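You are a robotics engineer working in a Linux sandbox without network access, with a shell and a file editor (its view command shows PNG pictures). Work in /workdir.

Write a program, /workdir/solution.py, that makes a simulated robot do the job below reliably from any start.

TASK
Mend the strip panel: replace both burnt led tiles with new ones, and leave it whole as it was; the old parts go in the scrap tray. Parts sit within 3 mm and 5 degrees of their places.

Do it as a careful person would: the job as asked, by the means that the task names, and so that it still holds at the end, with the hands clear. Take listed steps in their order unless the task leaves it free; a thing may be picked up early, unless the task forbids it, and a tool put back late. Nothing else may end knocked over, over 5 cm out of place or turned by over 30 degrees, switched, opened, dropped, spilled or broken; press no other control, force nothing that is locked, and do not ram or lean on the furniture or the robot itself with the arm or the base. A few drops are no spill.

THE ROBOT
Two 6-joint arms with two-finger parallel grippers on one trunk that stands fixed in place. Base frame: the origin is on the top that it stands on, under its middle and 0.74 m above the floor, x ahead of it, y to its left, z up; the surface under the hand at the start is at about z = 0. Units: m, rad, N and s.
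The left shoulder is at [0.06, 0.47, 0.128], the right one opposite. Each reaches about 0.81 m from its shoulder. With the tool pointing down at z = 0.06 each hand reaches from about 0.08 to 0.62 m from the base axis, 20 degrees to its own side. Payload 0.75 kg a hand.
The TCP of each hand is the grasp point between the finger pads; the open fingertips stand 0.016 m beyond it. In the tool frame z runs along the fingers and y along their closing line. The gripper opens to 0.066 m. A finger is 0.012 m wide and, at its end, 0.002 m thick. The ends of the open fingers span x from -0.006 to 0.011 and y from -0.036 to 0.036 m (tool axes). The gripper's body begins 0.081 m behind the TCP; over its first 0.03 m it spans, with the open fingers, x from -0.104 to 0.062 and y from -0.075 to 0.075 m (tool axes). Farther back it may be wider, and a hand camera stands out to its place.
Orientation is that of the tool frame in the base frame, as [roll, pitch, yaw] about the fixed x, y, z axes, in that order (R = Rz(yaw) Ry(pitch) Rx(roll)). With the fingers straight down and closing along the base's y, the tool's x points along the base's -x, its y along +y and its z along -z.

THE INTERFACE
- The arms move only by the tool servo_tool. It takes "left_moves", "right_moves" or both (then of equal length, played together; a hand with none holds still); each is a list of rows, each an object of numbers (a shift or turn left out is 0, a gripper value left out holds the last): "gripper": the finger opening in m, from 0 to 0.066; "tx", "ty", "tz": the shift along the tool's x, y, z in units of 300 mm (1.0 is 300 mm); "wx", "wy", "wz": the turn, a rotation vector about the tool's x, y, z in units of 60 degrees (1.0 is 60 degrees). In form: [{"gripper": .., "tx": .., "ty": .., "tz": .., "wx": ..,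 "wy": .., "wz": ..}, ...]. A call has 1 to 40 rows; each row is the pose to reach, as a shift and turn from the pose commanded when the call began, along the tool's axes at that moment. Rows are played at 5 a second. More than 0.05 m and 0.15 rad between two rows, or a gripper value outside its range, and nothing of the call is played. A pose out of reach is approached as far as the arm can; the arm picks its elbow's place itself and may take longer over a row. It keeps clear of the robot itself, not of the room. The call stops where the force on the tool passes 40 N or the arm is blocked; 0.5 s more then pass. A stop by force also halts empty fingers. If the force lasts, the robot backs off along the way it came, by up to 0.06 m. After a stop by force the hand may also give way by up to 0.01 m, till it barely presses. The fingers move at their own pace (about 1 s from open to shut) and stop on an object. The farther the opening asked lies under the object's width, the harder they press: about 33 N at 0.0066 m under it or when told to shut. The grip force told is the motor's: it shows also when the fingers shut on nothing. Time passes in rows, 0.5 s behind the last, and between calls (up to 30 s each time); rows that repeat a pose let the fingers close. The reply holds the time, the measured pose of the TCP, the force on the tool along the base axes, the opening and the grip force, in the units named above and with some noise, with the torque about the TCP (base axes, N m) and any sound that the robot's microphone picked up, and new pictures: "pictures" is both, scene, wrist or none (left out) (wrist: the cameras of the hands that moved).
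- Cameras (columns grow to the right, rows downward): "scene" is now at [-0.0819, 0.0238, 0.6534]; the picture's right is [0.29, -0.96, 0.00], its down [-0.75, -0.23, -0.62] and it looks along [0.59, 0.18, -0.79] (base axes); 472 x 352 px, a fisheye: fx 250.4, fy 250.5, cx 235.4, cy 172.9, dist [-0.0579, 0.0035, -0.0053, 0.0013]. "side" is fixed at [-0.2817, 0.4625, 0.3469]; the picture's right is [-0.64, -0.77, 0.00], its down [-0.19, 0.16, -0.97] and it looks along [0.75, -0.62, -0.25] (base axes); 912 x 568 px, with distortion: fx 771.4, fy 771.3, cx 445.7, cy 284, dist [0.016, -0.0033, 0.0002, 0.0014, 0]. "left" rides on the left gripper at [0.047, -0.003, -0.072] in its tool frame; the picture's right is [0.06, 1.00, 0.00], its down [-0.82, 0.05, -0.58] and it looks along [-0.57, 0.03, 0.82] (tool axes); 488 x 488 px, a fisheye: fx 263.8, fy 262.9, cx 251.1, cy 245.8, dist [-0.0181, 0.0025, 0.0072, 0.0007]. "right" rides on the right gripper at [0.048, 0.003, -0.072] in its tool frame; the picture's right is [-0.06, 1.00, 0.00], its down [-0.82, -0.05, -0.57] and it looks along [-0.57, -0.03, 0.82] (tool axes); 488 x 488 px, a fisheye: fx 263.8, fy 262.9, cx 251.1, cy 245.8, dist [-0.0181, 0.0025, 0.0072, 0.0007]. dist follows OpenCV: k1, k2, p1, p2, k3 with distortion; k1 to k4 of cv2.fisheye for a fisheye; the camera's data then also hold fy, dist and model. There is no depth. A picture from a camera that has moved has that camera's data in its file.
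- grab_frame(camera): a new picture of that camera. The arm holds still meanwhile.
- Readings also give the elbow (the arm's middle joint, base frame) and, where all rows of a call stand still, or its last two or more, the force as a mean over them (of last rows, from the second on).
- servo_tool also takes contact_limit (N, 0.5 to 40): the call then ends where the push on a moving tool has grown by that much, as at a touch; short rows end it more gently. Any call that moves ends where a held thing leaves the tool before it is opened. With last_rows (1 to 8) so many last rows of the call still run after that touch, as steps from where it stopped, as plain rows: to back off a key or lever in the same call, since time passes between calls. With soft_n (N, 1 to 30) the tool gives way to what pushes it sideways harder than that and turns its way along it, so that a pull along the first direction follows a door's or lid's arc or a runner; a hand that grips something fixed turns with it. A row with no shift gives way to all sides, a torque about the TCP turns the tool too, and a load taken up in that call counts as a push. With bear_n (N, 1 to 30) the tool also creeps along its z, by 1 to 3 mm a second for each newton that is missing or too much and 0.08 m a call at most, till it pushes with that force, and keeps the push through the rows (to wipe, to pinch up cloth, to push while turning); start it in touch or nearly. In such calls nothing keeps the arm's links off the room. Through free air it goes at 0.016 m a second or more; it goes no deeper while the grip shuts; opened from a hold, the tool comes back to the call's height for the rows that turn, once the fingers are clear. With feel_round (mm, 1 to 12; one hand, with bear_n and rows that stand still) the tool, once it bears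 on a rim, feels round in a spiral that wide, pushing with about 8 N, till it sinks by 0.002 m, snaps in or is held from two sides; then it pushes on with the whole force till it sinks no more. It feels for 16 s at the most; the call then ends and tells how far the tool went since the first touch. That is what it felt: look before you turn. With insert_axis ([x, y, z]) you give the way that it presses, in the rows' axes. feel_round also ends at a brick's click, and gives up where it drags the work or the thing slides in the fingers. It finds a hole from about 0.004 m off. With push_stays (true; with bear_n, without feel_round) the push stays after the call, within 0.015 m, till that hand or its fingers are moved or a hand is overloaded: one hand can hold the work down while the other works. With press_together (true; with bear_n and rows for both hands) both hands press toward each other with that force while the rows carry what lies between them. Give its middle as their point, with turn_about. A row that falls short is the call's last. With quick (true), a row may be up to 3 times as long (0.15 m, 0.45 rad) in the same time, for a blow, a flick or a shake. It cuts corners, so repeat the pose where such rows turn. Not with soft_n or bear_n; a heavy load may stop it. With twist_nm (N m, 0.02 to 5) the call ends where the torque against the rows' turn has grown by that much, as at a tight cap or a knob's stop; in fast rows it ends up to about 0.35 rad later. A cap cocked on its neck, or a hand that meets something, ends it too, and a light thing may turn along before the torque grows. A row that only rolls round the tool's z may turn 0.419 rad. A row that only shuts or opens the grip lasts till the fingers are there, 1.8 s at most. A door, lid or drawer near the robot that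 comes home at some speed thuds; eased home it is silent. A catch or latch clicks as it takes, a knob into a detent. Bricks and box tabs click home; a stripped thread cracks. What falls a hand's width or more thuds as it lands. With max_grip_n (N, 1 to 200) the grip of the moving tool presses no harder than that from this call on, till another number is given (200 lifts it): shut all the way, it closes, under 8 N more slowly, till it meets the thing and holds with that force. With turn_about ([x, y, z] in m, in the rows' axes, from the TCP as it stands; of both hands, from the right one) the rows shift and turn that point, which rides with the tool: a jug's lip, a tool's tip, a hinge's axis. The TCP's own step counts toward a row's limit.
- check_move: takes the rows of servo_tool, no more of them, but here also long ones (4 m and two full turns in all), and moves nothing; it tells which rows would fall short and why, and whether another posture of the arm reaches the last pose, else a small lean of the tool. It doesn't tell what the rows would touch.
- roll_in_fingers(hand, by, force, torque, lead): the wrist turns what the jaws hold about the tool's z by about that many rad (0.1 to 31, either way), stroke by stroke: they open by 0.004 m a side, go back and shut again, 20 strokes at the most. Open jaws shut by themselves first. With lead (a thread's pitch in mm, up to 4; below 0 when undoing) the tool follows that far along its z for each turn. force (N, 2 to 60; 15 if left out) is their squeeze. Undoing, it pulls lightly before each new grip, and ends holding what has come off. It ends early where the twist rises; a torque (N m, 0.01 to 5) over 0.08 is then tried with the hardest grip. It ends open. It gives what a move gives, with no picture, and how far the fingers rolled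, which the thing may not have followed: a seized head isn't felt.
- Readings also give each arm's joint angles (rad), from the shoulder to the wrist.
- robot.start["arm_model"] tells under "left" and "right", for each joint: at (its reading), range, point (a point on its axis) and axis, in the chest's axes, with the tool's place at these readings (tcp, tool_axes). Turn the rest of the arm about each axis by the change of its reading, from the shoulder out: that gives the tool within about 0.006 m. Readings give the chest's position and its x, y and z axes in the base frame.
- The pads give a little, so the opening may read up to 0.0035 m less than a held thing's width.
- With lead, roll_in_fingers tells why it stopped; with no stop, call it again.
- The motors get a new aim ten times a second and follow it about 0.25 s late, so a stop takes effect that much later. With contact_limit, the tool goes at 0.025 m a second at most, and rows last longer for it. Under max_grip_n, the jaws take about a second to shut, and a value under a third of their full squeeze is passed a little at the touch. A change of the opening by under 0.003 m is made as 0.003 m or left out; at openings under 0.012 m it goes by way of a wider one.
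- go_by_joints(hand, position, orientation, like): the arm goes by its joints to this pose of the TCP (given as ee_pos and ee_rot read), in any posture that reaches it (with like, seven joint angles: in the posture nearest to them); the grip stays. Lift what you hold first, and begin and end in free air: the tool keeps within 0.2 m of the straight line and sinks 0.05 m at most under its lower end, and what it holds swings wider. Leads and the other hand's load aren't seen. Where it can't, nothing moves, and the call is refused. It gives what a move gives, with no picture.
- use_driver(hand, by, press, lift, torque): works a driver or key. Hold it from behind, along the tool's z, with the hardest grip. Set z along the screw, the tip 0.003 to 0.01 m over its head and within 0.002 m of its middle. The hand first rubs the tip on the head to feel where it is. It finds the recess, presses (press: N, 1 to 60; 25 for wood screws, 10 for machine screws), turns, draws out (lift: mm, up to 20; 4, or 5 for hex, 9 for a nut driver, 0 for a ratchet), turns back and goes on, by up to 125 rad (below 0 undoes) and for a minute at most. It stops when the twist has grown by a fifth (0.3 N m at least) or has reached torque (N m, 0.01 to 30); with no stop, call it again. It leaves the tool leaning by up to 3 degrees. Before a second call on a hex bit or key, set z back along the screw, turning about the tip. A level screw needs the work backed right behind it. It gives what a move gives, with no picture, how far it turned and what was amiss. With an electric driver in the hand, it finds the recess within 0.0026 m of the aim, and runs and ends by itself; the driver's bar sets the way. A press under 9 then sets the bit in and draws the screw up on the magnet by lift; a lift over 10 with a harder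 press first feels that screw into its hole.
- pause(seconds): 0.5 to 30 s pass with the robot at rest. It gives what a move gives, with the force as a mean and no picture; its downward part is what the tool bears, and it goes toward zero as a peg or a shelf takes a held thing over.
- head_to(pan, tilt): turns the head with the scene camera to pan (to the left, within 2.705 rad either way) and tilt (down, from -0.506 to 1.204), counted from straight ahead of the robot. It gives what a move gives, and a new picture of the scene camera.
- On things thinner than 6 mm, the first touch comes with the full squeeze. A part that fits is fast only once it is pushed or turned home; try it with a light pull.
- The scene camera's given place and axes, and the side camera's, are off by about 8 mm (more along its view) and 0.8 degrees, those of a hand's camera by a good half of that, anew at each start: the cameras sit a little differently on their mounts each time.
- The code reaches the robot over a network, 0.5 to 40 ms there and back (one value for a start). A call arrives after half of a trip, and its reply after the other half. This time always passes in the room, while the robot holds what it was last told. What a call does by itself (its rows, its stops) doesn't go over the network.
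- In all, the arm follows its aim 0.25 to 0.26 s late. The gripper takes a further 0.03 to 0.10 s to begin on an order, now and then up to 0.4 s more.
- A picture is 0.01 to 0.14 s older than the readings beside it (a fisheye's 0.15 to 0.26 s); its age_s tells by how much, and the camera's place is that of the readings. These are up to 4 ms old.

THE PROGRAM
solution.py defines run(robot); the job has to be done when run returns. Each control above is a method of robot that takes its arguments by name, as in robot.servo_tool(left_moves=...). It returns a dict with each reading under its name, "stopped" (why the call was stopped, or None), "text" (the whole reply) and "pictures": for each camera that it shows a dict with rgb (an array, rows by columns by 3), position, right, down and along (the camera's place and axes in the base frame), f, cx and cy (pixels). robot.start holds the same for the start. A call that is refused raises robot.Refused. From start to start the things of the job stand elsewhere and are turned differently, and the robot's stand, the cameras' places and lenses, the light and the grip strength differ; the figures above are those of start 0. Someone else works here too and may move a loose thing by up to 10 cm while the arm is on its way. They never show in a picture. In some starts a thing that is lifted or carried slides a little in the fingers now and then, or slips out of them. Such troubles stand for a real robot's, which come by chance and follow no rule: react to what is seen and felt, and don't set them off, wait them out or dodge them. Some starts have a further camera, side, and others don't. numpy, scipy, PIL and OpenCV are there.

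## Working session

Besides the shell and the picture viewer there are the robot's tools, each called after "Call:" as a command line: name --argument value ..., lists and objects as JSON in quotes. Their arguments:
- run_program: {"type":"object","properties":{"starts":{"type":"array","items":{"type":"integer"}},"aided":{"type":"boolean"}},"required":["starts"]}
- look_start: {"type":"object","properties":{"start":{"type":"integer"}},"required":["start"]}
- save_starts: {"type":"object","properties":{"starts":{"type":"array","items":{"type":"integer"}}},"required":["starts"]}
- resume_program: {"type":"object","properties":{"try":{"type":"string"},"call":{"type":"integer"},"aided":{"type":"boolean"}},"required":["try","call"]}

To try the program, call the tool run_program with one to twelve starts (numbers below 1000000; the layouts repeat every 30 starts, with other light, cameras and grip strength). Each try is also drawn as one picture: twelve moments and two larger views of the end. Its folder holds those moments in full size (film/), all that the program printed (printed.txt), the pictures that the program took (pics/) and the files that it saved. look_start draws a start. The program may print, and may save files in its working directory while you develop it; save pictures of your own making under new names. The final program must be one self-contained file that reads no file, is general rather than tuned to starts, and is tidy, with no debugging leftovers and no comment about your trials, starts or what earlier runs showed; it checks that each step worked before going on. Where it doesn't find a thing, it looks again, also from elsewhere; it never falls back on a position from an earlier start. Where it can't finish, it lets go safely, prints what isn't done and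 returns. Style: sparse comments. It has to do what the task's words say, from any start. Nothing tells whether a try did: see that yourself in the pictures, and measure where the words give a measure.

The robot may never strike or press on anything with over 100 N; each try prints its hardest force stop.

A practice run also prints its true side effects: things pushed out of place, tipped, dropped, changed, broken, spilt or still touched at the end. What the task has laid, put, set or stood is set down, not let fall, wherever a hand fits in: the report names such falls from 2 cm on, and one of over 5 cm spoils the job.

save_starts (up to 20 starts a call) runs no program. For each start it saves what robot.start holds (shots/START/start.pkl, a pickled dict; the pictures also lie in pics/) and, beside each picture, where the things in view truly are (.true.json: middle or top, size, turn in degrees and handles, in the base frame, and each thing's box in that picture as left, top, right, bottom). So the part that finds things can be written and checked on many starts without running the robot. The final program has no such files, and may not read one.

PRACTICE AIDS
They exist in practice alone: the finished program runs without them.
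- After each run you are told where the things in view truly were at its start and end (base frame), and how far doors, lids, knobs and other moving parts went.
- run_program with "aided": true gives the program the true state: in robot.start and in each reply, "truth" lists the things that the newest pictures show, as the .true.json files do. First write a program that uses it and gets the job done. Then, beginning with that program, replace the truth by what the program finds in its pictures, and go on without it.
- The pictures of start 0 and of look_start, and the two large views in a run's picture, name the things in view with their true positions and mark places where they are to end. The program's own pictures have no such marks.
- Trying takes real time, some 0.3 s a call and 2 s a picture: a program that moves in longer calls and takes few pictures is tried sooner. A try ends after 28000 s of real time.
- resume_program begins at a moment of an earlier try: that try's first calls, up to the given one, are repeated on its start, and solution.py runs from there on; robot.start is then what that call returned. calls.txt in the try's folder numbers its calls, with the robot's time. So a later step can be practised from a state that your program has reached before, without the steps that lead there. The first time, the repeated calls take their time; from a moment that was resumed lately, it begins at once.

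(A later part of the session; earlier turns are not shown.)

View /workdir/runs/028_start353889/film.png

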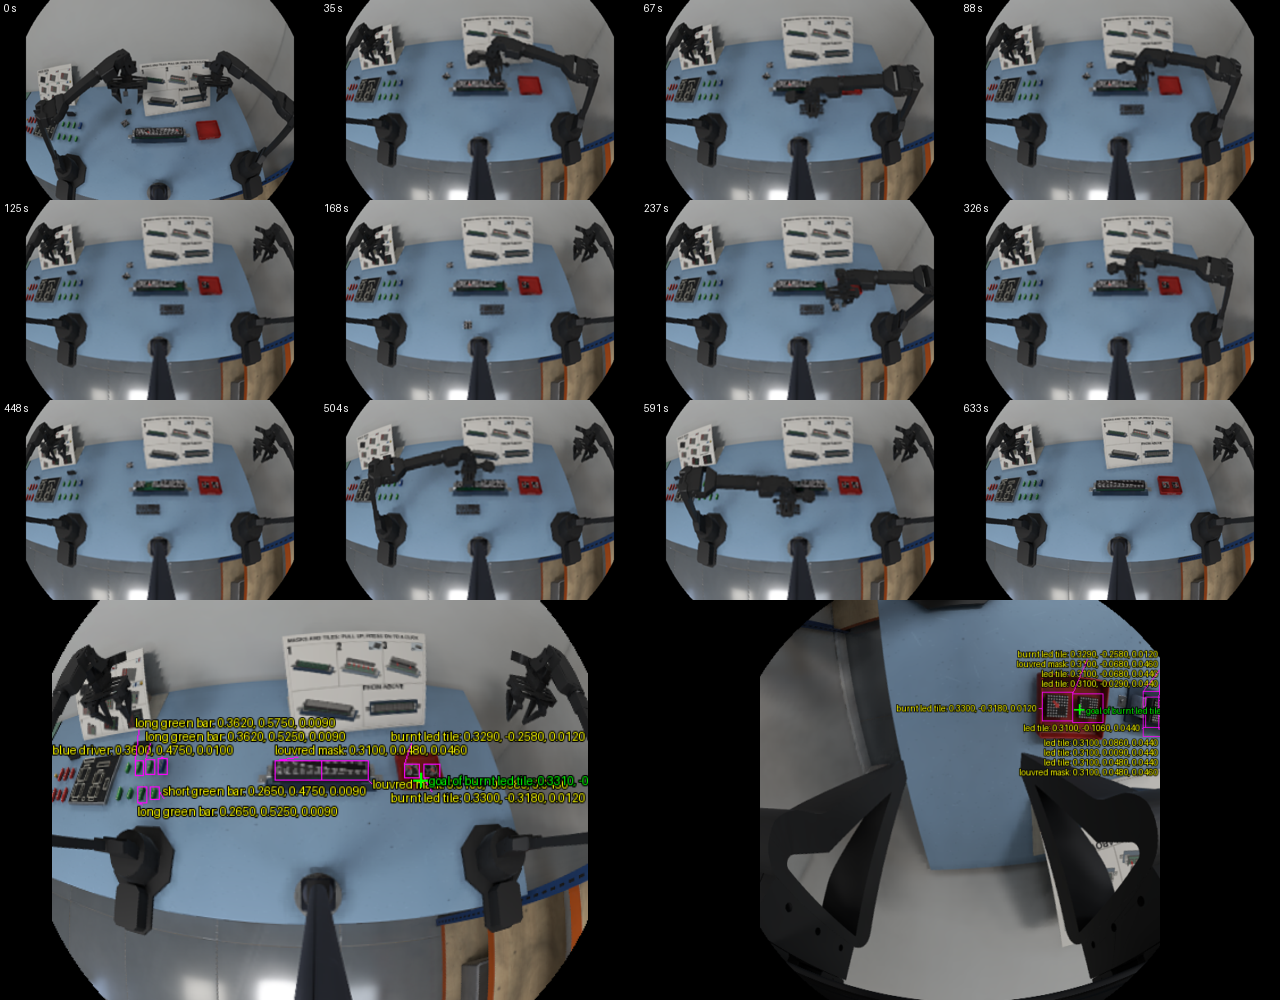

